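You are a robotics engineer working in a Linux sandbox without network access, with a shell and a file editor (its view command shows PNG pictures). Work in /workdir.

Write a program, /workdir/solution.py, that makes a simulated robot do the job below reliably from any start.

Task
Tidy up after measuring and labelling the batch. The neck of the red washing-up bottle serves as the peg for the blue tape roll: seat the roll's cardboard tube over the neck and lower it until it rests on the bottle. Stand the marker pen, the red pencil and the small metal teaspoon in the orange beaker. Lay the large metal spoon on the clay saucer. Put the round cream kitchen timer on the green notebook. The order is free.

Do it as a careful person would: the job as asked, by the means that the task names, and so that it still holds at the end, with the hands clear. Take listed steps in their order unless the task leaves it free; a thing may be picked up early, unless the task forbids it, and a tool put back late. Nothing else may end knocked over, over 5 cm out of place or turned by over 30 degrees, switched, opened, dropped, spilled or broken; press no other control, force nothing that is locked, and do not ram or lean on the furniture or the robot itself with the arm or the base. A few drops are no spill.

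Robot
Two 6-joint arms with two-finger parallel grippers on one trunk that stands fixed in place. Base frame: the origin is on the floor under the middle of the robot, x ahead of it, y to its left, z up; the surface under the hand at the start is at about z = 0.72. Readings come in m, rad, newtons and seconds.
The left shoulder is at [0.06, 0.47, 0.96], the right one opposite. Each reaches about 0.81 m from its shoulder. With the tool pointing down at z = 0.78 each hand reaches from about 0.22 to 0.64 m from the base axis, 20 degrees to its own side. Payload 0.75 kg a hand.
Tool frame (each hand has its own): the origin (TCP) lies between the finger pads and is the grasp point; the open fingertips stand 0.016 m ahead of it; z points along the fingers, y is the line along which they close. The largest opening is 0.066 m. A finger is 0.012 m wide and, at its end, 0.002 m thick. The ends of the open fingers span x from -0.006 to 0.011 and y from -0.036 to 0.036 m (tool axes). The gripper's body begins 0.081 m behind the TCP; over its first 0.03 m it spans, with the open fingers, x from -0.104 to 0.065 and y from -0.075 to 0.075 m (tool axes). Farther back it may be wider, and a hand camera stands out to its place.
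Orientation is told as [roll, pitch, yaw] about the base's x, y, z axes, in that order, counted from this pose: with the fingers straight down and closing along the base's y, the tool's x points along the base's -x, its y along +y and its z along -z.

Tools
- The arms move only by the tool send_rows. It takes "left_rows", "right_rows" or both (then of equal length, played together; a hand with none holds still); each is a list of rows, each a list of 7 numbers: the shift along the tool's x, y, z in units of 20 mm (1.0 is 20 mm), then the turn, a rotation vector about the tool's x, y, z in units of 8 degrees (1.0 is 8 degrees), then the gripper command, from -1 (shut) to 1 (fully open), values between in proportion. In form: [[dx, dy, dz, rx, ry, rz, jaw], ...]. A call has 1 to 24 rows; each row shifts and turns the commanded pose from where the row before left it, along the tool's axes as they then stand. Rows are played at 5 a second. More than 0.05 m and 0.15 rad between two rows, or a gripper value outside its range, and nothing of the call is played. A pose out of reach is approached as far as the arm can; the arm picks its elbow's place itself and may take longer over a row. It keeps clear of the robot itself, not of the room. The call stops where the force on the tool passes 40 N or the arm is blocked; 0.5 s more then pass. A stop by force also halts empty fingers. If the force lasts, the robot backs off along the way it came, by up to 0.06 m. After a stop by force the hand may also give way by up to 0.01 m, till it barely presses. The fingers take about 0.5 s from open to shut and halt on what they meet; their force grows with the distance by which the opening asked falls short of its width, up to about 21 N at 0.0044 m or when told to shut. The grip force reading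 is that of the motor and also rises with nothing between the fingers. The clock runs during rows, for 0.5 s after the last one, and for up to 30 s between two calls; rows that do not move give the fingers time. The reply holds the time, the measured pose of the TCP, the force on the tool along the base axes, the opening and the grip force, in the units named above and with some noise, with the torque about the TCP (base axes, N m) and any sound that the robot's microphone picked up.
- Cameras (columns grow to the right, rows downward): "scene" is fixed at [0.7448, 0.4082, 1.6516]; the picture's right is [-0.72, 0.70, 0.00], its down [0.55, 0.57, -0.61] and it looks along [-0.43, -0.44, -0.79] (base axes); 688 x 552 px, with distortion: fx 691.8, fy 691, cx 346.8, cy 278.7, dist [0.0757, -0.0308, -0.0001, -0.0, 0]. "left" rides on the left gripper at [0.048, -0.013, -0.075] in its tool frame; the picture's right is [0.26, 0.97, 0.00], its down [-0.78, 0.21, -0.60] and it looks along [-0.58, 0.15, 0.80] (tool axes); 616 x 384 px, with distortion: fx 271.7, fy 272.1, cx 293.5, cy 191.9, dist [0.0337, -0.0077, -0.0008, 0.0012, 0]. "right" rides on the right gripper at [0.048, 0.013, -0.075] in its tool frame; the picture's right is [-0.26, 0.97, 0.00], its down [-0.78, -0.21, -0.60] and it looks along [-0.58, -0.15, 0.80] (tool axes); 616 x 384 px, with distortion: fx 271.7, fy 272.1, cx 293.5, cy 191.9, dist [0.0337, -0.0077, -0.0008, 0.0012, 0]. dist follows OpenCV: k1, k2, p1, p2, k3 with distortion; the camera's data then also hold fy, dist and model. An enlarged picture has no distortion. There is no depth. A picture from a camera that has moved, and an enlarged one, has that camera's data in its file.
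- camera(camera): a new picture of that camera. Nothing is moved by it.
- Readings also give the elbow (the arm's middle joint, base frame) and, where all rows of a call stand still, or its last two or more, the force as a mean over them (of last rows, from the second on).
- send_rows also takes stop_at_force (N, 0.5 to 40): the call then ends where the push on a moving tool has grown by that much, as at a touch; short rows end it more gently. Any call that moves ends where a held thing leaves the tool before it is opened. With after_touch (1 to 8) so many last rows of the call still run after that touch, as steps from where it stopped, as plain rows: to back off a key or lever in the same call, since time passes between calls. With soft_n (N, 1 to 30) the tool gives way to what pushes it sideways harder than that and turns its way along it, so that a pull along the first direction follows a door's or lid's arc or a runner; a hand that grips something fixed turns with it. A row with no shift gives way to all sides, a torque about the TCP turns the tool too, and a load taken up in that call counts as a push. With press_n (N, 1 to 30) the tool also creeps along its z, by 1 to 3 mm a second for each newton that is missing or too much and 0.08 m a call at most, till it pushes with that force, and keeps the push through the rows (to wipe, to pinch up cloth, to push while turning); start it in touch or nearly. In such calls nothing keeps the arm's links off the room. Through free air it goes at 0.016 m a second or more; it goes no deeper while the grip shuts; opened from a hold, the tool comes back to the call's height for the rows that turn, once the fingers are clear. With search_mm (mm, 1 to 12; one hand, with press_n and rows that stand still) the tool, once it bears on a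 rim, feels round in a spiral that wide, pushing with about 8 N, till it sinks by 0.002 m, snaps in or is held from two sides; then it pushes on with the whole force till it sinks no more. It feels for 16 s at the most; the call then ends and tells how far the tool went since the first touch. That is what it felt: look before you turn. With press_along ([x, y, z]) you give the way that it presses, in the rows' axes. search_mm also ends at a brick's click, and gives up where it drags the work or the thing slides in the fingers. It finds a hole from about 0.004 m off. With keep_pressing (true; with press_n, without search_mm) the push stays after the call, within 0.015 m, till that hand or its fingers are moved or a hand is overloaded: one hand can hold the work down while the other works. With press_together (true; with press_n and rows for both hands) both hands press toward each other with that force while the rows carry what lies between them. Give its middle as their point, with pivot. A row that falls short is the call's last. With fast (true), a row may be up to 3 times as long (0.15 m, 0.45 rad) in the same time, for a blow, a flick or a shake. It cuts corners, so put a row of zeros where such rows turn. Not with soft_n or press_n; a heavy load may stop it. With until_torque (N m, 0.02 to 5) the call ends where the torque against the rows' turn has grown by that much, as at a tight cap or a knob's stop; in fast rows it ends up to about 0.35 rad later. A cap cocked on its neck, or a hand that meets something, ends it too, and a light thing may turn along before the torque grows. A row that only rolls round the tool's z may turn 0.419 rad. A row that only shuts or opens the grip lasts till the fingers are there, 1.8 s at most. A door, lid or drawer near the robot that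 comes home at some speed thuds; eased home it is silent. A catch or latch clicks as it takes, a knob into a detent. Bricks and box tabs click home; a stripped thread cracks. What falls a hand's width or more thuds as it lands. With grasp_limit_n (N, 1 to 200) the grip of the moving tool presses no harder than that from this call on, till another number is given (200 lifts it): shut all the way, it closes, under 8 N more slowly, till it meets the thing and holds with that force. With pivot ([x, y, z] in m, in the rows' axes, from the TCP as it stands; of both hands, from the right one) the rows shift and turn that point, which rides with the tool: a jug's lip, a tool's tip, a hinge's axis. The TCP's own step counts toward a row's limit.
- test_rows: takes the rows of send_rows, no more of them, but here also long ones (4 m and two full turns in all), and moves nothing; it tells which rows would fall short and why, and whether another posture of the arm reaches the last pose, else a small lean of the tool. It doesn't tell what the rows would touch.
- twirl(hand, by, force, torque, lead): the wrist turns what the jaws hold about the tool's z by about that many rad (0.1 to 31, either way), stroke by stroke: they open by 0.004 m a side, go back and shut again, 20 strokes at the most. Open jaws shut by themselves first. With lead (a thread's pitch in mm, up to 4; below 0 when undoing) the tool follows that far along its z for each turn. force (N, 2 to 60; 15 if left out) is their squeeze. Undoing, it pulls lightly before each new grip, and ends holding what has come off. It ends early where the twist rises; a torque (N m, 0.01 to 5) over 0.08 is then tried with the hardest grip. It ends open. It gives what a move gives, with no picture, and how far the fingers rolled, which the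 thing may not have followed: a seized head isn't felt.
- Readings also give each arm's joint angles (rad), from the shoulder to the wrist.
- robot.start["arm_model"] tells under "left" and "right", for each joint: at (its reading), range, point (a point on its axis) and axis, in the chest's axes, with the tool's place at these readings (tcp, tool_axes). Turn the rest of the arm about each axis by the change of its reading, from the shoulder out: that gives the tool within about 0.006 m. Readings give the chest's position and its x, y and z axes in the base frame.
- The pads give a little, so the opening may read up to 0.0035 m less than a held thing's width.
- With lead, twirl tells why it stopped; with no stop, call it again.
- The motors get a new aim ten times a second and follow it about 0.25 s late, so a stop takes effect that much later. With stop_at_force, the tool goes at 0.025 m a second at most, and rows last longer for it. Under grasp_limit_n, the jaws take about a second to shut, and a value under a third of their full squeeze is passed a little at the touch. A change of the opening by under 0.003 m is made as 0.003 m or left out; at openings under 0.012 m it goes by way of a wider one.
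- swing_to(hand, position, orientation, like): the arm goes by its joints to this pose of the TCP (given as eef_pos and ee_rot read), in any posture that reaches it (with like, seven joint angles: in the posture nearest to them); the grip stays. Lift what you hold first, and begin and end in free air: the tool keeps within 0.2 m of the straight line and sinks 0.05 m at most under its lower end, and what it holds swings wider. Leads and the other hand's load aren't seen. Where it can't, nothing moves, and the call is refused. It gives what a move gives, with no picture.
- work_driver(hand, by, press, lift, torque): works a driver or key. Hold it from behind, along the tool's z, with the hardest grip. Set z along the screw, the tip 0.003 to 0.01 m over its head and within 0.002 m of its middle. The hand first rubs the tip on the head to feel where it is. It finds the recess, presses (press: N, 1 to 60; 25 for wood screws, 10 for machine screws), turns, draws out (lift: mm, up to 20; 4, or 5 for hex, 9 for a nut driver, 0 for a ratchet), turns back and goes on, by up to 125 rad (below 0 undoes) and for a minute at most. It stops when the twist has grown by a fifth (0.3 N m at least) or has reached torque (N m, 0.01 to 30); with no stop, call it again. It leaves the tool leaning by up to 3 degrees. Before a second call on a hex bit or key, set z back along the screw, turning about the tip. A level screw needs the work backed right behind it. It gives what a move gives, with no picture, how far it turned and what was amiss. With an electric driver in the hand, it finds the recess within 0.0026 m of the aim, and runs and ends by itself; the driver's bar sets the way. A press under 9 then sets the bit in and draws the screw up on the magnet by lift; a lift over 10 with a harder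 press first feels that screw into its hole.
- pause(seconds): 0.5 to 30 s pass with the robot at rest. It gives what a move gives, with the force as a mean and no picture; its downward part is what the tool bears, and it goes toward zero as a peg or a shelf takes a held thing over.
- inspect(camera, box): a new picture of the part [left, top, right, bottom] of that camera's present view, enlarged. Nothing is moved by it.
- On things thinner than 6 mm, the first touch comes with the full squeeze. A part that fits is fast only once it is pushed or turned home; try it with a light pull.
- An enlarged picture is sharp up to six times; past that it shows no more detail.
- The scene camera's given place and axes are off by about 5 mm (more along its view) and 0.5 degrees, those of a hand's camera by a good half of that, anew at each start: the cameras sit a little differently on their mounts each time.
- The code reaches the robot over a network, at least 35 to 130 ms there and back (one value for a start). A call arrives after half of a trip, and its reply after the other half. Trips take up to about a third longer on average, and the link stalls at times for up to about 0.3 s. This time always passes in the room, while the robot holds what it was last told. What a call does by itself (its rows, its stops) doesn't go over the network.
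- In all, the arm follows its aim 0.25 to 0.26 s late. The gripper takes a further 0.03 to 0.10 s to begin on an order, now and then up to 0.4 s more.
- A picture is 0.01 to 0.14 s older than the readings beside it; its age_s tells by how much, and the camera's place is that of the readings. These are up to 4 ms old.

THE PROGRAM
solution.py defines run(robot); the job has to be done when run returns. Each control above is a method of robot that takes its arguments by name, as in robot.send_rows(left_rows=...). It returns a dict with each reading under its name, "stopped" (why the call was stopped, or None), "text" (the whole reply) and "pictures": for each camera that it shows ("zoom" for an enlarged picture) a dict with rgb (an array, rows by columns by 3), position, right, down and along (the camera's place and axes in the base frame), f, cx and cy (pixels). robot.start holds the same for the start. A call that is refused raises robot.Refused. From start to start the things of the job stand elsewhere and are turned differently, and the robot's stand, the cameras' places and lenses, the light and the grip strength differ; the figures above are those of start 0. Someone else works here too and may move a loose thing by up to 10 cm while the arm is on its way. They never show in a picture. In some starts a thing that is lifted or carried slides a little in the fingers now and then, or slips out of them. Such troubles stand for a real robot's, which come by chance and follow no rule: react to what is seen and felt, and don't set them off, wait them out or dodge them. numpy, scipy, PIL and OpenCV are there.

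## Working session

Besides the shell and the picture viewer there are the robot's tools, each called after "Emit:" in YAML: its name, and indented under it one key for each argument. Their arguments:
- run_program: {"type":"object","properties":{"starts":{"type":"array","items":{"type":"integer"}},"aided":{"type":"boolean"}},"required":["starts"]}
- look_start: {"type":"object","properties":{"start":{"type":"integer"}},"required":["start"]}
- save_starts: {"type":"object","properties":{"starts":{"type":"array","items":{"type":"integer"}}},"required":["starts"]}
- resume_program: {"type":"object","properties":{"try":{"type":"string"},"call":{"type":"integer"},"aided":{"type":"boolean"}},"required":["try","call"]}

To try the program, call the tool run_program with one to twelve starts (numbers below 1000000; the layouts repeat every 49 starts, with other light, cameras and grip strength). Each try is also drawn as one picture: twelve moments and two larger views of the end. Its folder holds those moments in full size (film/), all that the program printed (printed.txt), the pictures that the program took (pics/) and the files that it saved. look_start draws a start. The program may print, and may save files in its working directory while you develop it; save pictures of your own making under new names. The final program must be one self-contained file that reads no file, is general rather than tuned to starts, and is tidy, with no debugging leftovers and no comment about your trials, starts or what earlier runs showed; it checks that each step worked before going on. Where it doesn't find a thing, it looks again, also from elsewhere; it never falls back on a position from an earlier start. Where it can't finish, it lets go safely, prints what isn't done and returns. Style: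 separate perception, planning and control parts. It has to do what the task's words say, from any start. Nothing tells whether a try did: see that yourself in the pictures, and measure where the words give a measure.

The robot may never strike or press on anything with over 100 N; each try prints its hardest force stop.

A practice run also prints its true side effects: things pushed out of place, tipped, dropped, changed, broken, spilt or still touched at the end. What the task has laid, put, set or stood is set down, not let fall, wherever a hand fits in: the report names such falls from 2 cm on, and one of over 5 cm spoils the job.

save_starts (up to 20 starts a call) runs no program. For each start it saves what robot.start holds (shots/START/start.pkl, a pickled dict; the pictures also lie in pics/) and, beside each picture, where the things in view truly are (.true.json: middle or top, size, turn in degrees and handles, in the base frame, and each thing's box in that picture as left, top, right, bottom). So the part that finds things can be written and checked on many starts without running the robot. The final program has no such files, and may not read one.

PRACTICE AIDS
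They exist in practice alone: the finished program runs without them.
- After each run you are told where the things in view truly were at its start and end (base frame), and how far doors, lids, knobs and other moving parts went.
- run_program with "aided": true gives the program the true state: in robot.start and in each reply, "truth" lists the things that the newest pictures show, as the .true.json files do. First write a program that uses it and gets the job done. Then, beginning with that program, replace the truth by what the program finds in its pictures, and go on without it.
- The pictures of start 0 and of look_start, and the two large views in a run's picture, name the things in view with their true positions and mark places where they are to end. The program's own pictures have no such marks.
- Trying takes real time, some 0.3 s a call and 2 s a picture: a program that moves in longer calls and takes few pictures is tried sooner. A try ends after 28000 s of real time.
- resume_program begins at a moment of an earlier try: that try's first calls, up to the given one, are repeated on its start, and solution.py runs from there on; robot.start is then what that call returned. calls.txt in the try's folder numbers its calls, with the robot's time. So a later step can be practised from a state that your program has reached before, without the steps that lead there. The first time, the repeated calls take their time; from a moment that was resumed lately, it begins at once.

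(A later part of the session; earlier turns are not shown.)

```bash
cd /workdir && cat src/p3_world.py dev/debug.py
```

```text
# ======================================================================================
# Perception: the state of the table
# ======================================================================================

BYSTANDERS = ("vinegar", "basin")
FAR_SIDE = prism((0.95, 0), TABLE, 0.95, 0.01, half=(0.2, 1.0))


def around(point, reach):
    """Spots on the level of a point, round it."""
    return raster(point[:2] - reach, point[:2] + reach, 0.004, point[2]).reshape(-1, 3)


class World:
    """Where each thing is thought to be. A doubted one was not seen there at the last look.
    Lists of views begin with one of the scene camera."""

    SURE, LIKELY, POSSIBLE = 0.62, 0.52, 0.42

    def __init__(self):
        self.shapes = all_shapes()
        self.things = [name for name in self.shapes if name not in BYSTANDERS]
        self.poses, self.hosts, self.doubted = {}, {}, set()
        self.witnesses = {}     # views that show a thing where it is
        self.last_seen = {}     # the latest scene view that showed it
        self.rests = {}         # the poses, in its host's frame, that it may have come to rest in
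        self.bad_grasps = {name: [] for name in self.things}    # holds that the hand failed to get
        self.false_alarms = dict.fromkeys(self.shapes, 0)
        self.unexplored = {name for name, shape in self.shapes.items() if shape.height > 0.1}

    def solids(self, name):
        shape, T = self.shapes[name], self.poses[name]
        return placed(shape.solids, T) if T[2, 2] > 0.995 or shape.balls is None else as_prisms(carried(T, shape.balls))

    def obstacles(self, side, without=()):
        """All that an arm must not touch: also the other arm at rest, and wherever a tall thing may stand unseen."""
        prisms = [FAR_SIDE, prism((0.04, -0.47 if side == "left" else 0.47), 1.0, 1.35, 0.09, half=(0.17, 0))]
        for name in self.unexplored - set(self.poses):
            shape = self.shapes[name]
            low, high = np.array(shape.region)
            prisms.append(prism((low + high) / 2, TABLE, TABLE + shape.height, shape.width, half=(high - low) / 2))
        return prisms + [solid for name in self.poses if name not in without for solid in self.solids(name)]

    def unobscured(self, name, views, host=None):
        """The views without what other things hide. What a thing rests on, or is about to, hides nothing of it."""
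        open_to = {name, host, self.hosts.get(name)} | self.doubted
        solids = [corners_of(self.solids(other)) for other in self.poses if other not in open_to]
        return [view.blocked_by(solids) for view in views]

    def knows(self, name):
        return name in self.poses and name not in self.doubted

    def done(self, chore):
        return self.hosts.get(chore.thing) == chore.host and self.knows(chore.thing)

    def believe(self, name, T, views):
        """Take the pose that these views show; what rests on the thing goes along."""
        for guest in [guest for guest, host in self.hosts.items() if host == name]:
            self.poses[guest] = T @ inverse(self.poses[name]) @ self.poses[guest]
        self.poses[name], self.last_seen[name] = T, views[0]
        self.witnesses[name] = views[:1] + [view for view in views[1:] if judge(self.shapes[name], [view], T).shown > 0.1][:10]
        self.doubted.discard(name)

    def suppose(self, name, T):
        """A thing has been let go on the table, as yet unseen."""
        self.poses[name], self.witnesses[name] = T, []
        self.hosts.pop(name, None)

    def suppose_on(self, name, host, rests):
        """A thing has been let go on its host, as yet unseen."""
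        self.suppose(name, self.poses[host] @ rests[0])
        self.hosts[name], self.rests[name] = host, rests

    def undisturbed(self, name, view):
        """Whether a scene view shows a thing's edges just as they were last seen."""
        points, shows = astride(view, self.shapes[name].outline, self.poses[name][None], 0.001)
        differs, seen = changes(view, self.last_seen[name], points.mean(0)[shows])
        return seen.mean() > 0.3 and differs[seen].mean() < 0.2

    def plausible(self, name, views, spots):
        """Thin things are easily mistaken: they are sought only clear of the others, and where the scene has changed.
        Where the scene camera does not see, it takes a hand's camera."""
        shape = self.shapes[name]
        if not shape.thin:
            return spots
        others = [solid for other in self.poses if other != name and self.knows(other) for solid in self.solids(other)]
        points = spots + UP * 0.008
        keep = (distance_to(others, points) > 0.6 * shape.solids[-1][5]) & np.any([view.sees(points) for view in views], 0)
        if name in self.last_seen:
            differs, seen = changes(views[0], self.last_seen[name], points)
            keep &= differs | ~seen
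        return spots[keep]

    def track(self, name, views, follow=True):
        """See whether a thing is still in its place. If it is near there instead, follow it or else doubt it."""
        shape, T, views = self.shapes[name], self.poses[name], self.unobscured(name, views)
        if self.undisturbed(name, views[0]):
            self.false_alarms[name] += name in self.doubted
        else:
            here, patience = judge(shape, views, T), 0.15 * self.false_alarms[name]
            if here.shown < 0.25:
                return
            other = self.nearby(name, views)
            moved = displacement(shape, T, other.T) > 0.004 and other.fit > max(here.fit + 0.12 + patience, self.LIKELY)
            if moved and follow:
                return self.believe(name, other.T, views)
            if moved or here.fit < self.POSSIBLE - patience:
                return self.doubted.add(name)
        self.doubted.discard(name)
        if len(views) > 1:
            self.poses[name] = polish(shape, self.witnesses[name] + views, T, level_moves(shape, T), 0.0015).T
            self.witnesses[name] = self.witnesses[name][:12] + views[1:]

    def nearby(self, name, views):
        """The best sighting of a thing that may have slid; it keeps its turn unless the views speak against that."""
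        shape, T = self.shapes[name], self.poses[name]
        spots = self.plausible(name, views, around(apply(T, shape.hub * EX[None])[0], 0.13))
        best = strongest([polish(shape, views, T, level_moves(shape, T)), search(shape, views, views, spots)])
        slid = polish(shape, views, pose(T[:3, :3], best.T[:3, 3]), level_moves(shape, T)[:2])
        return judge(shape, views, slid.T if slid.fit > best.fit - 0.06 and not shape.thin else best.T)

    def refine(self, name, views):
        """Place a thing exactly by views from several sides. If they do not bear it out, it is to be sought anew."""
        shape, views = self.shapes[name], self.unobscured(name, views)
        best = search(shape, views, views, around(apply(self.poses[name], shape.hub * EX[None])[0], 0.025))
        if best.fit > self.LIKELY:
            self.believe(name, best.T, views)
        elif shape.thin:
            del self.poses[name], self.last_seen[name]
        else:
            self.doubted.add(name)

    def find(self, name, views, least=LIKELY):
        """Search the table for a thing; the first view leads, and if that will not do, all of them."""
        shape, views = self.shapes[name], self.unobscured(name, views)
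        spots = self.plausible(name, views, raster(*shape.region, 0.008 if name in BYSTANDERS else 0.004).reshape(-1, 3))
        best = search(shape, views[:1], views, spots)
        if len(views) > 1 and (best.fit < self.SURE or name in BYSTANDERS):
            best = strongest([best, search(shape, views, views, spots)])
        if best.fit > least:
            self.hosts.pop(name, None)
            self.believe(name, best.T, views)

    def confirm(self, name, views):
        """See whether a thing rests on its host. In the beaker little of it shows, so it must not lie elsewhere."""
        shape, host, open_views = self.shapes[name], self.hosts[name], self.unobscured(name, views)
        if host == "beaker":
            self.find(name, views, self.SURE)
        elif not (self.witnesses[name] and self.undisturbed(name, open_views[0])):
            best = strongest(polish(shape, open_views, T, level_moves(shape, T), 0.006) for T in self.poses[host] @ self.rests[name])
            if best.fit > self.POSSIBLE:
                self.believe(name, best.T, open_views)
            else:
                self.doubted.add(name)

    def survey(self, views, names):
        """Check these things against views of the whole table, and search for those that are missing."""
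        for name in sorted(names, key=lambda name: name in self.hosts):
            if name in self.hosts:
                self.confirm(name, views)
            elif name in self.poses:
                self.track(name, views)
            if self.knows(name):
                self.last_seen[name] = self.unobscured(name, views[:1])[0]
            else:
                self.find(name, views)


# ---------------- development hooks (not part of the final program)
import pickle,time,traceback
LOG=open('log.txt','w');DUMP=[];T0=time.time();_print=print
def log(*a): _print('%4.0f'%(time.time()-T0),*a,file=LOG,flush=True)
def print(*a): _print(*a);log('PRINT',*[str(x).replace('; the commanded pose is now the measured one','') for x in a])
NAMES={'bottle':'washing-up liquid','beaker':'orange beaker','timer':'kitchen timer','tape':'masking tape','saucer':'plant saucer','notebook':'notebook','marker':'marker pen','pencil':'pencil','spoon':'spoon','teaspoon':'teaspoon'}
def mm(v,f='%.0f'): return ','.join(f%(x*1000) for x in np.ravel(v))
class Spy:
    def __init__(s,r): s.r=r;s.start=r.start;s.Refused=r.Refused;s.n=0;s.truth={t['name']:t for t in r.start.get('truth',[])}
    def __getattr__(s,name):
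        def f(**k):
            out=getattr(s.r,name)(**k);s.n+=1
            for t in out.get('truth',[]) or []: s.truth[t['name']]=t
            if 'icrophone' in out.get('text',''): log('   SOUND call',s.n,[l[:120] for l in out['text'].split('\n') if 'icrophone' in l])
            return out
        return f
def true_of(name):
    t=WORKER[0].rig.robot.truth.get(NAMES.get(name))
    return 'true %s yaw %s tilt %s'%(mm(np.subtract(t['centre'],UP*TABLE)),t.get('yaw'),t.get('tilt')) if t else ''
def pack(v):
    g=min(1,255/np.percentile(v.rgb[::4,::4],99.9))
    return dict(rgb=cv2.imencode('.jpg',np.clip(np.where(v.rgb>0,np.maximum(v.rgb*g,3),0),0,255).astype(np.uint8),[cv2.IMWRITE_JPEG_QUALITY,97,cv2.IMWRITE_JPEG_SAMPLING_FACTOR,cv2.IMWRITE_JPEG_SAMPLING_FACTOR_444])[1],T=v.T.copy(),focal=v.focal,centre=v.centre,lens=v.lens,source=('hand' if v.lens.any() else 'scene',None),mask=cv2.imencode('.png',(v.range>0).astype(np.uint8))[1])
LASTV=[None];NOTE=[];DEPTH=[0]
def dump(w,views,kind):
    if LASTV[0] is not views[0]:
        W=WORKER[0];LASTV[0]=views[0]
        DUMP.append(dict(kind=kind,call=W.rig.robot.n,views=[pack(v) for v in views],poses=dict(w.poses),hosts=dict(w.hosts),doubted=set(w.doubted),held=W.held,hold=W.hold,truth=dict(W.rig.robot.truth),tools={a.side:a.pose for a in W.arms}))
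    return len(DUMP)-1
def noting(f,tag):
    def new(*a,**k):
        s=f(*a,**k);NOTE.append('%s %.2f/%.1f'%(tag,s.fit,s.shown));return s
    return new
search=noting(search,'s');_nearby=World.nearby
def nearby(w,name,views):
    h=judge(w.shapes[name],views,w.poses[name]);s=_nearby(w,name,views);NOTE[:]=['here %.2f/%.1f other %.2f by %.0f'%(h.fit,h.shown,s.fit,1000*displacement(w.shapes[name],s.T,w.poses[name]))];return s
World.nearby=nearby
def watch(kind):
    old=getattr(World,kind)
    def new(w,name,views,*a,**k):
        n=dump(w,views,kind);before=w.poses.get(name);host=w.hosts.get(name);wit=len(w.witnesses.get(name,[]))
        if not DEPTH[0]: NOTE.clear()
        DEPTH[0]+=1
        try: old(w,name,views,*a,**k)
        finally: DEPTH[0]-=1
        DUMP[n]['after']=dict(w.poses)
        if DEPTH[0]: return
        T=w.poses.get(name);d=0 if before is None or T is None else displacement(w.shapes[name],before,T)
        if kind=='confirm' and (wit or host=='beaker') and w.hosts.get(name)==host and w.knows(name) and d==0: return
        if kind=='confirm' and host!='beaker': s=judge(w.shapes[name],w.unobscured(name,views),T);NOTE.append('%.2f'%s.fit)
        if kind=='track' and not NOTE and d<0.002: return
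        if kind=='find' and before is None and T is not None and (n==0 or len(w.witnesses[name])>2 and float(NOTE[-1][2:6])>0.62): return
        log('  #%d'%n,kind,name,*NOTE,*(['at',mm(T[:3,3]-UP*TABLE),'yaw %.0f'%np.degrees(bearing(T[:3,0])),'moved %.1f'%(d*1000)] if T is not None else []),'' if w.knows(name) else 'DOUBT',true_of(name) if d>0.004 or not w.knows(name) else '')
    setattr(World,kind,new)
for kind in ('track','find','confirm','refine'): watch(kind)
_sih=search_in_hand
CEN={'timer':0.017,'tape':0.0125,'spoon':0.0085,'teaspoon':0.0065,'marker':0.009,'pencil':0.00375}
def resid(W,T):
    t=W.rig.robot.truth.get(NAMES[W.held]);host=[c.host for c in W.chores if c.thing==W.held][0];h=W.rig.robot.truth.get(NAMES[host])
    if not t or not h: return ''
    d=t['centre']+(W.world.poses[host][:3,3]-h['centre'])*[1,1,0]-apply(T,UP[None]*CEN[W.held])[0]
    return '%s tilt%+.0f'%(mm(d),t['tilt']-np.degrees(np.arccos(np.clip(T[2,2],-1,1))))
def search_in_hand(shape,views,tool,hold):
    W=WORKER[0];n=dump(W.world,[RAW[0],views[1]],'hand');h=_sih(shape,views,tool,hold);tw=twist_between(hold,h);DUMP[n]['in_hand']=tool@h
    log('  #%d'%n,'in hand %.2f'%judge(shape,views,tool@h).fit,'resid',resid(W,tool@hold),*(['-> shift',mm(tw[3:]),'swing %.0f'%np.degrees(tw[1]),'resid',resid(W,tool@h)] if tw.any() and norm(tw[3:])>0.0015 else []));return h
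RAW=[None];_sv=Rig.scene_view
def scene_view(r,*a): RAW[0]=_sv(r,*a);return RAW[0]
Rig.scene_view=scene_view
_retake=Arm.retake_aim
def retake_aim(a):
    p=a.pose;_retake(a);log('   retake',a.side,'moved',mm(a.pose[:3,3]-p[:3,3]))
Arm.retake_aim=retake_aim
_cheapest=cheapest
def cheapest(planners,*a,**k):
    p=_cheapest(planners,*a,**k)
    log('PLAN',planners[0].chore.thing,'' if planners[0].goal is None else 'relay',*((p.side,'%.1f'%p.cost,np.round(p.genes[:3],2)) if p else ['none']));return p
def moved(kind):
    old=getattr(Worker,kind)
    def new(w,chore,arm,*a):
        r=old(w,chore,arm,*a)
        log('  ',kind,'call',w.rig.robot.n,'w',mm(arm.opening,'%.1f') if kind=='take' else '',true_of(chore.thing),'' if kind=='take' else 'thought '+mm(apply(w.world.poses[chore.thing],UP[None]*w.world.shapes[chore.thing].height/2)-UP*TABLE));return r
    setattr(Worker,kind,new)
for kind in ('take','set_down'): moved(kind)
_jaws=Arm.set_jaws
def set_jaws(a,o,**k):
    _jaws(a,o,**k)
    if o==0: log('   shut call',a.rig.robot.n,'w',mm(a.opening,'%.1f'),'tcp',mm(a.pose[:3,3]-UP*TABLE))
Arm.set_jaws=set_jaws
WORKER=[None];_init=Worker.__init__
def __init__(s,robot): WORKER[0]=s;_init(s,robot)
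Worker.__init__=__init__
_run=run
def run(robot):
    try: _run(Spy(robot))
    except Exception: log(traceback.format_exc());raise
    finally:
        import resource
        pickle.dump(DUMP,open('dump.pkl','wb'));log('end, calls',WORKER[0].rig.robot.n,'MB',resource.getrusage(resource.RUSAGE_SELF).ru_maxrss//1024)
```

```bash
cd /workdir && cat src/p4_space.py src/p5_plan.py
```

```text
# ======================================================================================
# Planning: free space and routes
# ======================================================================================

ROBOT_STAND = [prism((-0.05, 0), 0.785, 0.835, 0.002, half=(0.22, 0.63)), prism((-0.2, 0), 0.8, 1.7, 0.04)]
SELF_MARGIN = 0.005     # the robot keeps this far from its stand, by where its readings put the hand
NO_BALLS = np.zeros((0, 4))


def least_gap(prisms, balls):
    return (distance_to(prisms, balls[..., :3]) - balls[..., 3]).min(-1, initial=0.12)


def link_balls(model, q):
    """Balls along the forearm and the upper arm."""
    elbow, wrist, _ = model.chain(q)
    share = np.array([0.15, 0.32, 0.5, 0.68, 0.85, 1.0])[:, None]
    fore = wrist[..., None, :] + share * (elbow - wrist)[..., None, :]
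    upper = model.shoulder + share[1:] * (elbow - model.shoulder)[..., None, :]
    centres = np.concatenate([fore, upper], -2)
    return np.concatenate([centres, np.full(centres.shape[:-1] + (1,), 0.042)], -1)


@dataclass
class Space:
    """What one arm, with its jaws at some opening and perhaps a load, has to keep clear of."""

    side: str
    model: Kinematics
    prisms: list
    opening: float = FULL_OPENING
    load: np.ndarray = field(default_factory=lambda: NO_BALLS)

    def gap(self, balls):
        own_base = [prism(self.model.shoulder, 0.8, 1.03, 0.075)]
        return least_gap(self.prisms + ROBOT_STAND + own_base, balls)

    def clearance(self, q, at_table=False):
        """The least gap of the arm, the hand and its load. At a grasp, the fingertips and the load may be at the table."""
        fingers, body = hand_balls(self.side, self.opening)
        balls = carried(self.model.forward(q), np.vstack([fingers, self.load, body]))
        above = balls[..., 2] - balls[..., 3] - TABLE
        above[..., :len(fingers) + len(self.load)] += 0.03 * at_table
        links = link_balls(self.model, q)
        as_read = carried(Kinematics(self.model.shoulder).forward(q), body)
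        return np.min([self.gap(balls), above.min(-1), least_gap(self.prisms + ROBOT_STAND, links),
                       least_gap(ROBOT_STAND, as_read) - SELF_MARGIN], 0)

    def waypoints(self, start, goal, count=500):
        """Postures that might serve on a way: round both ends, straight above and behind them, and between."""
        chance = np.random.default_rng(0)
        share = np.clip(chance.uniform(-0.4, 1.4, (count, 1)), 0, 1)
        noise = chance.normal(size=(count, 6)) * [0.25, 0.25, 0.3, 0.2, 0.3, 0.15] - [0, 0.4, 0, 0, 0, 0]
        postures = [start + share * (goal - start) + chance.uniform(0.05, 1, (count, 1)) * noise]
        up, back = combinations([0, 0.03, 0.06, 0.1, 0.15, 0.2], [0, 0.04, 0.09])
        for q in (start, goal):
            postures.append(self.model.solve_near(shift(np.outer(up, UP)) @ self.model.forward(q) @ shift(np.outer(-back, UP)), q))
        postures = np.vstack(postures)
        over_table = self.model.forward(postures)[:, 0, 3] > 0.25
        return postures[(self.model.margin(postures) > 0.02) & (over_table | (len(self.load) == 0))]

    def route(self, start, goal):
        """Corners of a short way through joint space, with a wide margin if there is room for one."""
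        for margin in (0.03, 0.015, 0.007):
            corners = self.route_with(start, goal, margin)
            if corners is not None:
                return corners
        raise Trouble(f"no free way for the {self.side} arm")

    def route_with(self, start, goal, margin):
        """The shortest way by the waypoints that keeps the margin, or near its ends what they have."""
        ends = np.array([start, goal])
        room, spots = self.clearance(ends) - 0.002, self.model.forward(ends)[:, :3, 3]

        def clear(q):
            away = norm(self.model.forward(q)[:, None, :3, 3] - spots)
            return self.clearance(q) >= np.minimum(margin, (room + 5 * margin * away).min(1))

        def joined(a, b):
            return clear(np.linspace(a, b, int(effort(b - a) / 0.02) + 3)).all()

        if joined(start, goal):
            return [goal]
        nodes = self.waypoints(start, goal)
        nodes = np.vstack([ends, nodes[clear(nodes)]])
        lengths, tried = effort(nodes[:, None] - nodes) ** 1.2 + 0.02, {}
        for _ in range(400):
            onward, way = dijkstra(lengths, indices=1, return_predecessors=True)[1], [0]
            while way[-1] > 1 or len(way) == 1:
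                way.append(onward[way[-1]])
            if way[-1] != 1:
                return None
            for leg in zip(way, way[1:]):
                tried[leg] = tried.get(leg) or joined(*nodes[list(leg)])
                lengths[leg] = lengths[leg[::-1]] = lengths[leg] * tried[leg]
            if all(tried[leg] for leg in zip(way, way[1:])):
                return nodes[way[1:]]
        return None


def effort(step):
    """Roughly how far (m) a change of the joints moves the farthest part of the hand."""
    return norm(step * np.array([0.6, 0.6, 0.45, 0.2, 0.22, 0.11]))


def line(model, q, T, step=0.01):
    """Postures that take the tool straight from posture q to pose T."""
    start = model.forward(q)
    twist = twist_between(start, T)
    count = int(max(norm(twist[3:]) / step, norm(twist[:3]) / (4 * step))) + 1
    path = [q]
    for share in np.arange(1, count + 1) / count:
        path.append(model.solve_near(nudged(start, twist * share), path[-1]))
    return np.array(path[1:])


def lookouts(space, lens, targets, seed, count=4000):
    """Postures well clear of everything, and how sharply (0 to 1) the hand's camera sees the target points from each."""
    chance = np.random.default_rng(seed)
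    outward = 1 if space.side == "left" else -1
    spots = chance.uniform([0.25, -0.15, 0.82], [0.56, 0.42, 1.02], (count, 3)) * [1, outward, 1]
    heading = bearing(spots - space.model.shoulder) + chance.normal(0, 0.9, count)
    axes = tool_axes(heading, chance.uniform(0, 1.4, count), chance.uniform(-np.pi, np.pi, count))
    q = space.model.solve(pose(axes, spots)).reshape(-1, 6)
    q = q[(space.model.margin(q) > 0.08) & (np.abs(q[:, 2] - 1.7) < 0.75) & (np.abs(q[:, 3]) < 2.0)]
    q = q[space.clearance(q) > 0.055]
    tool = space.model.forward(q)
    eye = (tool @ lens.T)[:, None, :3, 3]
    near = norm(targets[:, :2] - eye[..., :2]) < 1.8 * (eye[..., 2] - TABLE)
    return q, (lens.sees(apply(inverse(tool), targets)) & near) / (1 + (norm(targets - eye) / 0.25) ** 2)


# ======================================================================================
# Planning: how to take each thing and how to set it down
# ======================================================================================

HOPELESS = 10.0


def shortfall(value, wish, least):
    """A cost that is 0 down to the wished value, 1 at the least value and hopeless below that."""
    lack = np.maximum(wish - value, 0) / (wish - least)
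    return np.minimum(lack, 1) ** 2 + (lack > 1) * (HOPELESS + 2 * lack)


def spread(gene, low, high):
    return low + gene * (high - low)


def half_turn(gene):
    return np.pi * (gene > 0.5)


def tilted(toward):
    """Rotations that tilt the vertical toward level vectors, by the angles that their lengths give."""
    return from_rotvec(np.cross(UP, toward).reshape(-1, 3)).reshape(toward.shape + (3,))


def pinch(axes, at, height, opening):
    """Tool poses with a point of a thing along x midway between the fingers, and their lowest corner at a height."""
    z = height + 0.0055 * np.abs(axes[:, 2, 0]) + (opening / 2 + 0.002) * np.abs(axes[:, 2, 1])
    tips = np.c_[at[:, 0], (at[:, 2] - z) * axes[:, 2, 1] / axes[:, 1, 1], z]
    return pose(axes, tips - axes @ [0.0025, 0, TIP])


@dataclass(eq=False)
class Chore:
    """A thing and the host where it belongs. Genes from 0 to 1 shape the grasp and the setting down;
    the fourth and fifth choose between half turns.
    grasps(genes) gives tool poses in the thing's frame and their cost. settings(genes, hold), for the thing's poses
    in the tool frame, gives its way (n, k, 4, 4) in the host's frame and the cost of that."""

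    thing: str
    host: str
    opening: float      # of the jaws before the grasp
    widths: tuple       # the readings of the jaws that a good grasp gives
    loosened: float     # of the jaws when they let go
    dive = 0.0          # how far past the planned grasp the fingers are sent, so that they meet the table
    snug = 0.0          # by how much less room than usual the hand has at the host
    round = False

    def approach(self, tool):
        """The offset from which the hand comes to the grasp."""
        return UP * 0.06 + 0 * tool[..., :3, 2]

    def retreat(self, tool, thing):
        """Offsets (n, 2, 3) by which the hand leaves what it has set down."""
        return self.approach(tool)[:, None] * np.array([[0.5], [1.1]])

    def rests(self, T):
        """The poses in which the thing may come to rest, the likeliest first, when let go at pose T in the host's frame."""
        return T[None]


@dataclass(eq=False)
class StandStick(Chore):
    """Taken near one end, raised upright and put into the beaker with its foot on the floor."""

    half_length: float
    radius: float       # where it is taken
    foot_radius: float
    insets: tuple       # how far from its end it may be taken
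    roll: float
    either_way: bool
    dive: float

    def grasps(self, g):
        lean, roll = spread(g[:, 0], -0.6, 0.87), spread(g[:, 1], -self.roll, self.roll)
        end = half_turn(g[:, 3]) * self.either_way
        axes = turn(0, roll) @ tool_axes(end, lean, half_turn(g[:, 4]))
        at = np.outer((spread(g[:, 2], *self.insets) - self.half_length) * np.cos(end), EX) + UP * self.radius
        cost = (roll / self.roll) ** 2 + 0.6 * (lean / 0.87) ** 2 + 0.5 * (g[:, 2] - 0.5) ** 2
        return pinch(axes, at, 0.0 if self.dive else 0.002, self.opening), cost

    def settings(self, g, hold):
        tool = inverse(hold)
        down = np.outer(-np.sign(tool[:, 0, 3]), EX)
        ahead = unit(tool[:, :3, 2] * [0, 1, 1])
        upright = np.stack([ahead, np.cross(ahead, down), -down], 1)
        foot = level_vector(g[:, 1] * (0.03 - self.foot_radius), 2 * np.pi * g[:, 2])
        crossing = level_vector(g[:, 3] * (0.035 - self.radius), 2 * np.pi * g[:, 4])
        tilt = (crossing - foot) / BEAKER_RIM
        entry = level_vector(g[:, 5] * 0.02, 2 * np.pi * g[:, 6]) + UP * (BEAKER_RIM + 0.025)
        early = np.linspace(1, 0, 6)[:, None]
        feet = early * entry[:, None] + (1 - early) * (foot + np.outer(BEAKER_FLOOR + spread(g[:, 8], 0.004, 0.012), UP))[:, None]
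        axes = tilted(tilt[:, None] - early * EX * 0.45 * g[:, 7, None, None]) @ upright[:, None]
        ways = pose(axes, feet) @ shift(-down * self.half_length - UP * self.radius)[:, None]
        cost = 0.5 * np.maximum(1 - norm(tilt) / 0.25, 0) ** 2 + 0.3 * (g[:, [5, 7, 8]] ** 2).sum(1)
        return pose(turn(2, 2 * np.pi * g[:, 0]), np.zeros(3))[:, None] @ ways, cost

    def rests(self, T):
        upward = T[:3, 0] * np.sign(T[2, 0])
        foot = apply(T, self.radius * UP[None])[0] - upward * self.half_length
        toward = unit(upward * [1, 1, 0])
        to_rim = np.sqrt(max((foot @ toward) ** 2 + (0.0415 - self.radius) ** 2 - norm(foot[:2]) ** 2, 0)) - foot @ toward
        tipping = from_rotvec(np.cross(upward, unit(toward * to_rim + UP * (BEAKER_RIM - BEAKER_FLOOR))))
        return pose(tipping, np.r_[foot[:2], BEAKER_FLOOR]) @ shift(-foot) @ T[None]


class LaySpoon(Chore):
    """Taken by the edges of its handle and laid with the bowl on the saucer's floor and the handle on the rim."""

    dive, snug = 0.002, 0.005

    def grasps(self, g):
        lean, roll, along = spread(g[:, 0], -0.75, 0.75), spread(g[:, 1], -0.6, 0.6), spread(g[:, 2], -0.058, -0.012)
        height = np.interp(along, [-0.06, -0.04, 0.0], [0.003, 0.006, 0.0135])
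        axes = turn(0, roll) @ tool_axes(0.0, lean, half_turn(g[:, 4]))
        cost = 2.5 * (roll / 0.6) ** 2 + 0.6 * (lean / 0.75) ** 2 + (g[:, 2] - 0.3) ** 2
        cost += shortfall(height - 0.014 * np.abs(np.sin(roll)), 0.004, 0.001)
        return pinch(axes, np.c_[along, 0 * along, height], 0.0, self.opening), cost

    @staticmethod
    def lying(roll):
        bowl = pose(turn(1, 0.15) @ turn(0, roll), np.multiply.outer(0.007 * np.sin(roll) ** 2, UP) + [0.025, 0, 0.019])
        return bowl @ shift([-0.065, 0, -0.012])

    def settings(self, g, hold):
        roll, heights = spread(g[:, 1], -1.3, 1.3), np.array([0.06, 0.03, 0]) + 0.008 * g[:, 2:3]
        ways = pose(turn(2, 2 * np.pi * g[:, :1]), heights[..., None] * UP) @ self.lying(roll)[:, None]
        return ways, 1.5 * roll ** 2 + 0.4 * g[:, 2] ** 2

    def rests(self, T):
        return pose(turn(2, bearing(T[:3, 0]) + np.array([0, -0.1, 0.1])), -0.002 * UP) @ self.lying(0.0)


class HangTape(Chore):
    """Taken by its wall and lowered over the bottle's neck onto the shoulder."""

    SEAT, snug, round = 0.128, 0.005, True

    def grasps(self, g):
        lean = spread(g[:, 1], -0.95, 0.95)
        axes = tool_axes(0.0, lean, half_turn(g[:, 4]))
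        tips = np.outer(0.004 * np.sin(lean), EX) + [0, 0.047, 0.02] + axes[:, :, 2] * 0.011
        around = pose(turn(2, 2 * np.pi * g[:, 0]), np.zeros(3))
        return around @ pose(axes, tips - axes @ [0.0025, 0, TIP]), 0.8 * (lean / 0.95) ** 2

    def settings(self, g, hold):
        fingers = inverse(hold)[:, :3, 2] * [1, 1, 0]
        tilt = -fingers[:, None] * 0.5 * g[:, 1, None, None] * np.array([1, 1, 0.5, 0, 0])[:, None]
        heights = np.array([0.25, 0.21, 0.18, 0.155, self.SEAT]) + 0.04 * norm(tilt)
        ways = pose(turn(2, 2 * np.pi * g[:, :1]) @ tilted(tilt), heights[..., None] * UP)
        return ways, g[:, 1] ** 2

    def retreat(self, tool, thing):
        outward = unit((tool[:, :3, 3] - thing[:, :3, 3]) * [1, 1, 0])
        return np.stack([UP * 0.03 + 0.003 * outward, UP * 0.045 + 0.03 * outward], 1)

    def rests(self, T):
        return pose(turn(0, [0, -0.25, 0.25, -0.5, 0.5]), self.SEAT * UP)


class PutTimer(Chore):
    """Taken by its body, under the dial, and set on the middle of the notebook."""

    round = True

    def grasps(self, g):
        axes = tool_axes(2 * np.pi * g[:, 0], spread(g[:, 1], 0.55, 0.9), half_turn(g[:, 4]))
        tips = UP * 0.019 + axes[:, :, 2] * 0.007
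        return pose(axes, tips - axes @ [0.0025, 0, TIP]), 0.8 * (g[:, 1] - 0.65) ** 2

    def settings(self, g, hold):
        aside = level_vector(0.025 * g[:, 1], 2 * np.pi * g[:, 2])
        return pose(turn(2, 2 * np.pi * g[:, :1]), aside[:, None] + np.outer([0.063, 0.038, 0.013], UP)), g[:, 1] ** 2

    def approach(self, tool):
        return -0.06 * tool[..., :3, 2]

    def rests(self, T):
        return shift([[T[0, 3], T[1, 3], 0.013]])


def all_chores():
    return [
        PutTimer("timer", "notebook", FULL_OPENING, (0.054, 0.0635), FULL_OPENING),
        HangTape("tape", "bottle", 0.036, (0.012, 0.022), 0.024),
        LaySpoon("spoon", "saucer", 0.024, (EMPTY, 0.013), 0.022),
        StandStick("teaspoon", "beaker", 0.024, (EMPTY, 0.012), 0.02, 0.07, 0.002, 0.012, (0.016, 0.03), 0.1, False, 0.003),
        StandStick("marker", "beaker", 0.034, (0.013, 0.023), 0.03, 0.0675, 0.009, 0.009, (0.012, 0.026), 0.35, True, 0.0),
        StandStick("pencil", "beaker", 0.024, (0.003, 0.011), 0.02, 0.086, 0.00375, 0.004, (0.018, 0.055), 0.16, True, 0.003)]


@dataclass
class Plan:
    side: str
    genes: np.ndarray
    cost: float
    hold: np.ndarray        # the thing's pose in the tool frame
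    taking: np.ndarray      # postures: hovering, halfway, grasping, lifted
    setting: np.ndarray     # postures from the entry to the release, and two of the retreat


class Planner:
    """Breeds grasps and settings of one chore for one arm, for the world as it is known now."""

    GRASP_GENES, GENES = 5, 14

    def __init__(self, world, chore, arm, goal=None):
        """With a goal, the thing is to be laid there on the table instead of on its host."""
        self.chore, self.side, self.model, self.goal = chore, arm.side, arm.model, goal
        self.thing, self.host = world.poses[chore.thing], world.poses.get(chore.host)
        self.load = world.shapes[chore.thing].balls
        self.bad_grasps = world.bad_grasps[chore.thing]
        self.around = self.beside_host = self.at_host = world.obstacles(arm.side, without=[chore.thing])
        if goal is None:
            self.beside_host = world.obstacles(arm.side, without=[chore.thing, chore.host])
            self.at_host = self.beside_host + shrunk(world.solids(chore.host), chore.snug)

    def ways(self, genes, holds):
        if self.goal is None:
            ways, cost = self.chore.settings(genes[:, self.GRASP_GENES:], holds)
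            return self.host @ ways, cost
        turned = pose(turn(2, 2 * np.pi * genes[:, -1:] * self.chore.round), np.outer([0.05, 0.025, 0.001], UP))
        return self.goal @ turned, 0.0

    def stroke(self, T):
        """The easier of the two postures for each series of tool poses (n, k, 4, 4), and its strain."""
        q = self.model.solve_near(T[:, None], self.model.solve(T[:, T.shape[1] // 2])[:, :, None])
        others = np.delete(np.minimum(q - self.model.LOW, self.model.HIGH - q), 2, -1).min((-1, -2))
        strain = (shortfall(others, 0.25, 0.05) + 2 * shortfall(q[..., 2].min(-1), 1.05, 0.5)
                  + shortfall(-q[..., 2].max(-1), -2.35, -2.75) + 0.05 * np.abs(q[..., 3]).max(-1) ** 2
                  + shortfall(-np.abs(np.diff(q[..., 3])).max(-1), -0.15, -0.6))
        best = strain.argmin(1)
        return q[np.arange(len(q)), best], strain.min(1)

    def rate(self, genes, hold=None):
        """Cost, hold and postures for each set of genes. With a hold given, the thing is in the hand already."""
        chore, count = self.chore, len(genes)
        if hold is None:
            grasps, cost = chore.grasps(genes)
            holds, tool = inverse(grasps), self.thing @ grasps
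            back = chore.approach(tool)
            taking, strain = self.stroke(shift(np.stack([back, back / 2, 0 * back, UP * 0.05 + 0 * back], 1)) @ tool[:, None])
            cost = cost + strain + sum(1.5 * np.exp(-np.square((holds - bad)[:, :3] / [0.25, 0.25, 0.25, 0.025]).sum((1, 2)))
                                       for bad in self.bad_grasps)
        else:
            holds, cost, taking = np.broadcast_to(hold, (count, 4, 4)), np.zeros(count), np.zeros((count, 0, 6))
        ways, awkward = self.ways(genes, holds)
        tools = ways @ inverse(holds)[:, None]
        leaving = shift(chore.retreat(tools[:, -1], ways[:, -1])) @ tools[:, -1:]
        setting, strain = self.stroke(np.concatenate([tools, leaving], 1))
        cost = cost + awkward + strain + 0.7 * effort(taking[:, -1:] - setting[:, :1]).sum(1) ** 2

        chosen = np.argsort(np.maximum(cost, HOPELESS), kind="stable")[:300]
        crowding = np.full(count, 1e3)
        hand, load = Space(self.side, self.model, self.at_host, chore.loosened), carried(ways[chosen], self.load)
        gaps = [hand.clearance(setting[chosen], at_table=self.goal is not None).min(1), hand.gap(load[:, :-1]).min(1) + 0.003,
                replace(hand, prisms=self.beside_host).gap(load[:, -1]) + 0.003]
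        if hold is None:
            hand = Space(self.side, self.model, self.around, chore.opening)
            gaps.append(np.minimum(hand.clearance(taking[chosen, 1:], at_table=True).min(1),
                                   replace(hand, opening=FULL_OPENING).clearance(taking[chosen, 0]) - 0.005))
        crowding[chosen] = sum(1.5 * shortfall(gap, 0.016, 0.002) for gap in gaps)
        return cost + crowding, holds, taking, setting

    def plan(self, genes, hold=None):
        return Plan(self.side, genes, *(part[0] for part in self.rate(genes[None], hold)))

    def best(self, hold=None, seed=0):
        chance = np.random.default_rng(seed)
        genes = chance.random((3000, self.GENES))
        for size in np.geomspace(0.25, 0.02, 16):
            genes = genes[np.argsort(self.rate(genes, hold)[0])]
            kinds = (genes[:, 3:5] > 0.5) @ [1, 2]
            elders = np.vstack([genes[kinds == kind][:8] for kind in range(4)])
            young, mates = elders[chance.integers(len(elders), size=(2, 268))]
            young = np.where(chance.random(young.shape) < 0.15, mates, young)
            young = young + chance.normal(0, size, young.shape) * (chance.random(young.shape) < 0.4)
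            young = np.where(chance.random(young.shape) < 0.03, chance.random(young.shape), young)
            genes = np.vstack([elders, np.where(chance.random(young.shape) < 0.5, young % 1, np.clip(young, 0, 1))])
        return self.plan(genes[self.rate(genes, hold)[0].argmin()], hold)


def cheapest(planners, hold=None, good=3.0):
    """The best plan of some planners, which try again while it is not good. None if all are hopeless."""
    plans = []
    for seed in range(3):
        plans += [planner.best(hold, seed) for planner in planners]
        best = min(plans, key=lambda plan: plan.cost)
        if best.cost < good:
            break
    return best if best.cost < HOPELESS else None


def free_places(world, name, count):
    """Poses on the middle of the table, within reach of both arms, where a thing has room."""
    chance = np.random.default_rng(0)
    poses = pose(turn(2, chance.uniform(-np.pi, np.pi, 400)), chance.uniform([0.3, -0.25, TABLE], [0.52, 0.25, TABLE], (400, 3)))
    room = least_gap(world.obstacles("left", without=[name]), carried(poses, world.shapes[name].balls))
    return poses[np.argsort(-np.minimum(room, 0.04) + 0.02 * np.abs(poses[:, 1, 3]))[:count]]


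def next_move(world, chore, arms):
    """A plan that brings a thing to its host, or else to a place on the table from where one does, and that place."""
    plan = cheapest([Planner(world, chore, arm) for arm in arms])
    if plan:
        return plan, None
    for place in free_places(world, chore.thing, 10):
        later = copy(world)
        later.poses = {**world.poses, chore.thing: place}
        plan = cheapest([Planner(world, chore, arm, place) for arm in arms])
        if plan and cheapest([Planner(later, chore, arm) for arm in arms]):
            return plan, place
    raise Impasse(f"no arm has a way to move the {chore.thing}")


def rolled_flat(shape, hold):
    """The hold of a flat handle that has rolled over between the pads, which now lie on its faces."""
    pads = inverse(hold)[:3, 3]
    pivot = shape.balls[norm(shape.balls[:, :3] - pads).argmin(), :3]
    angle = np.arctan(-hold[1, 1] / (hold[1, 2] + 1e-9))
    return hold @ pose(turn(0, angle), pivot) @ shift(-pivot)
```

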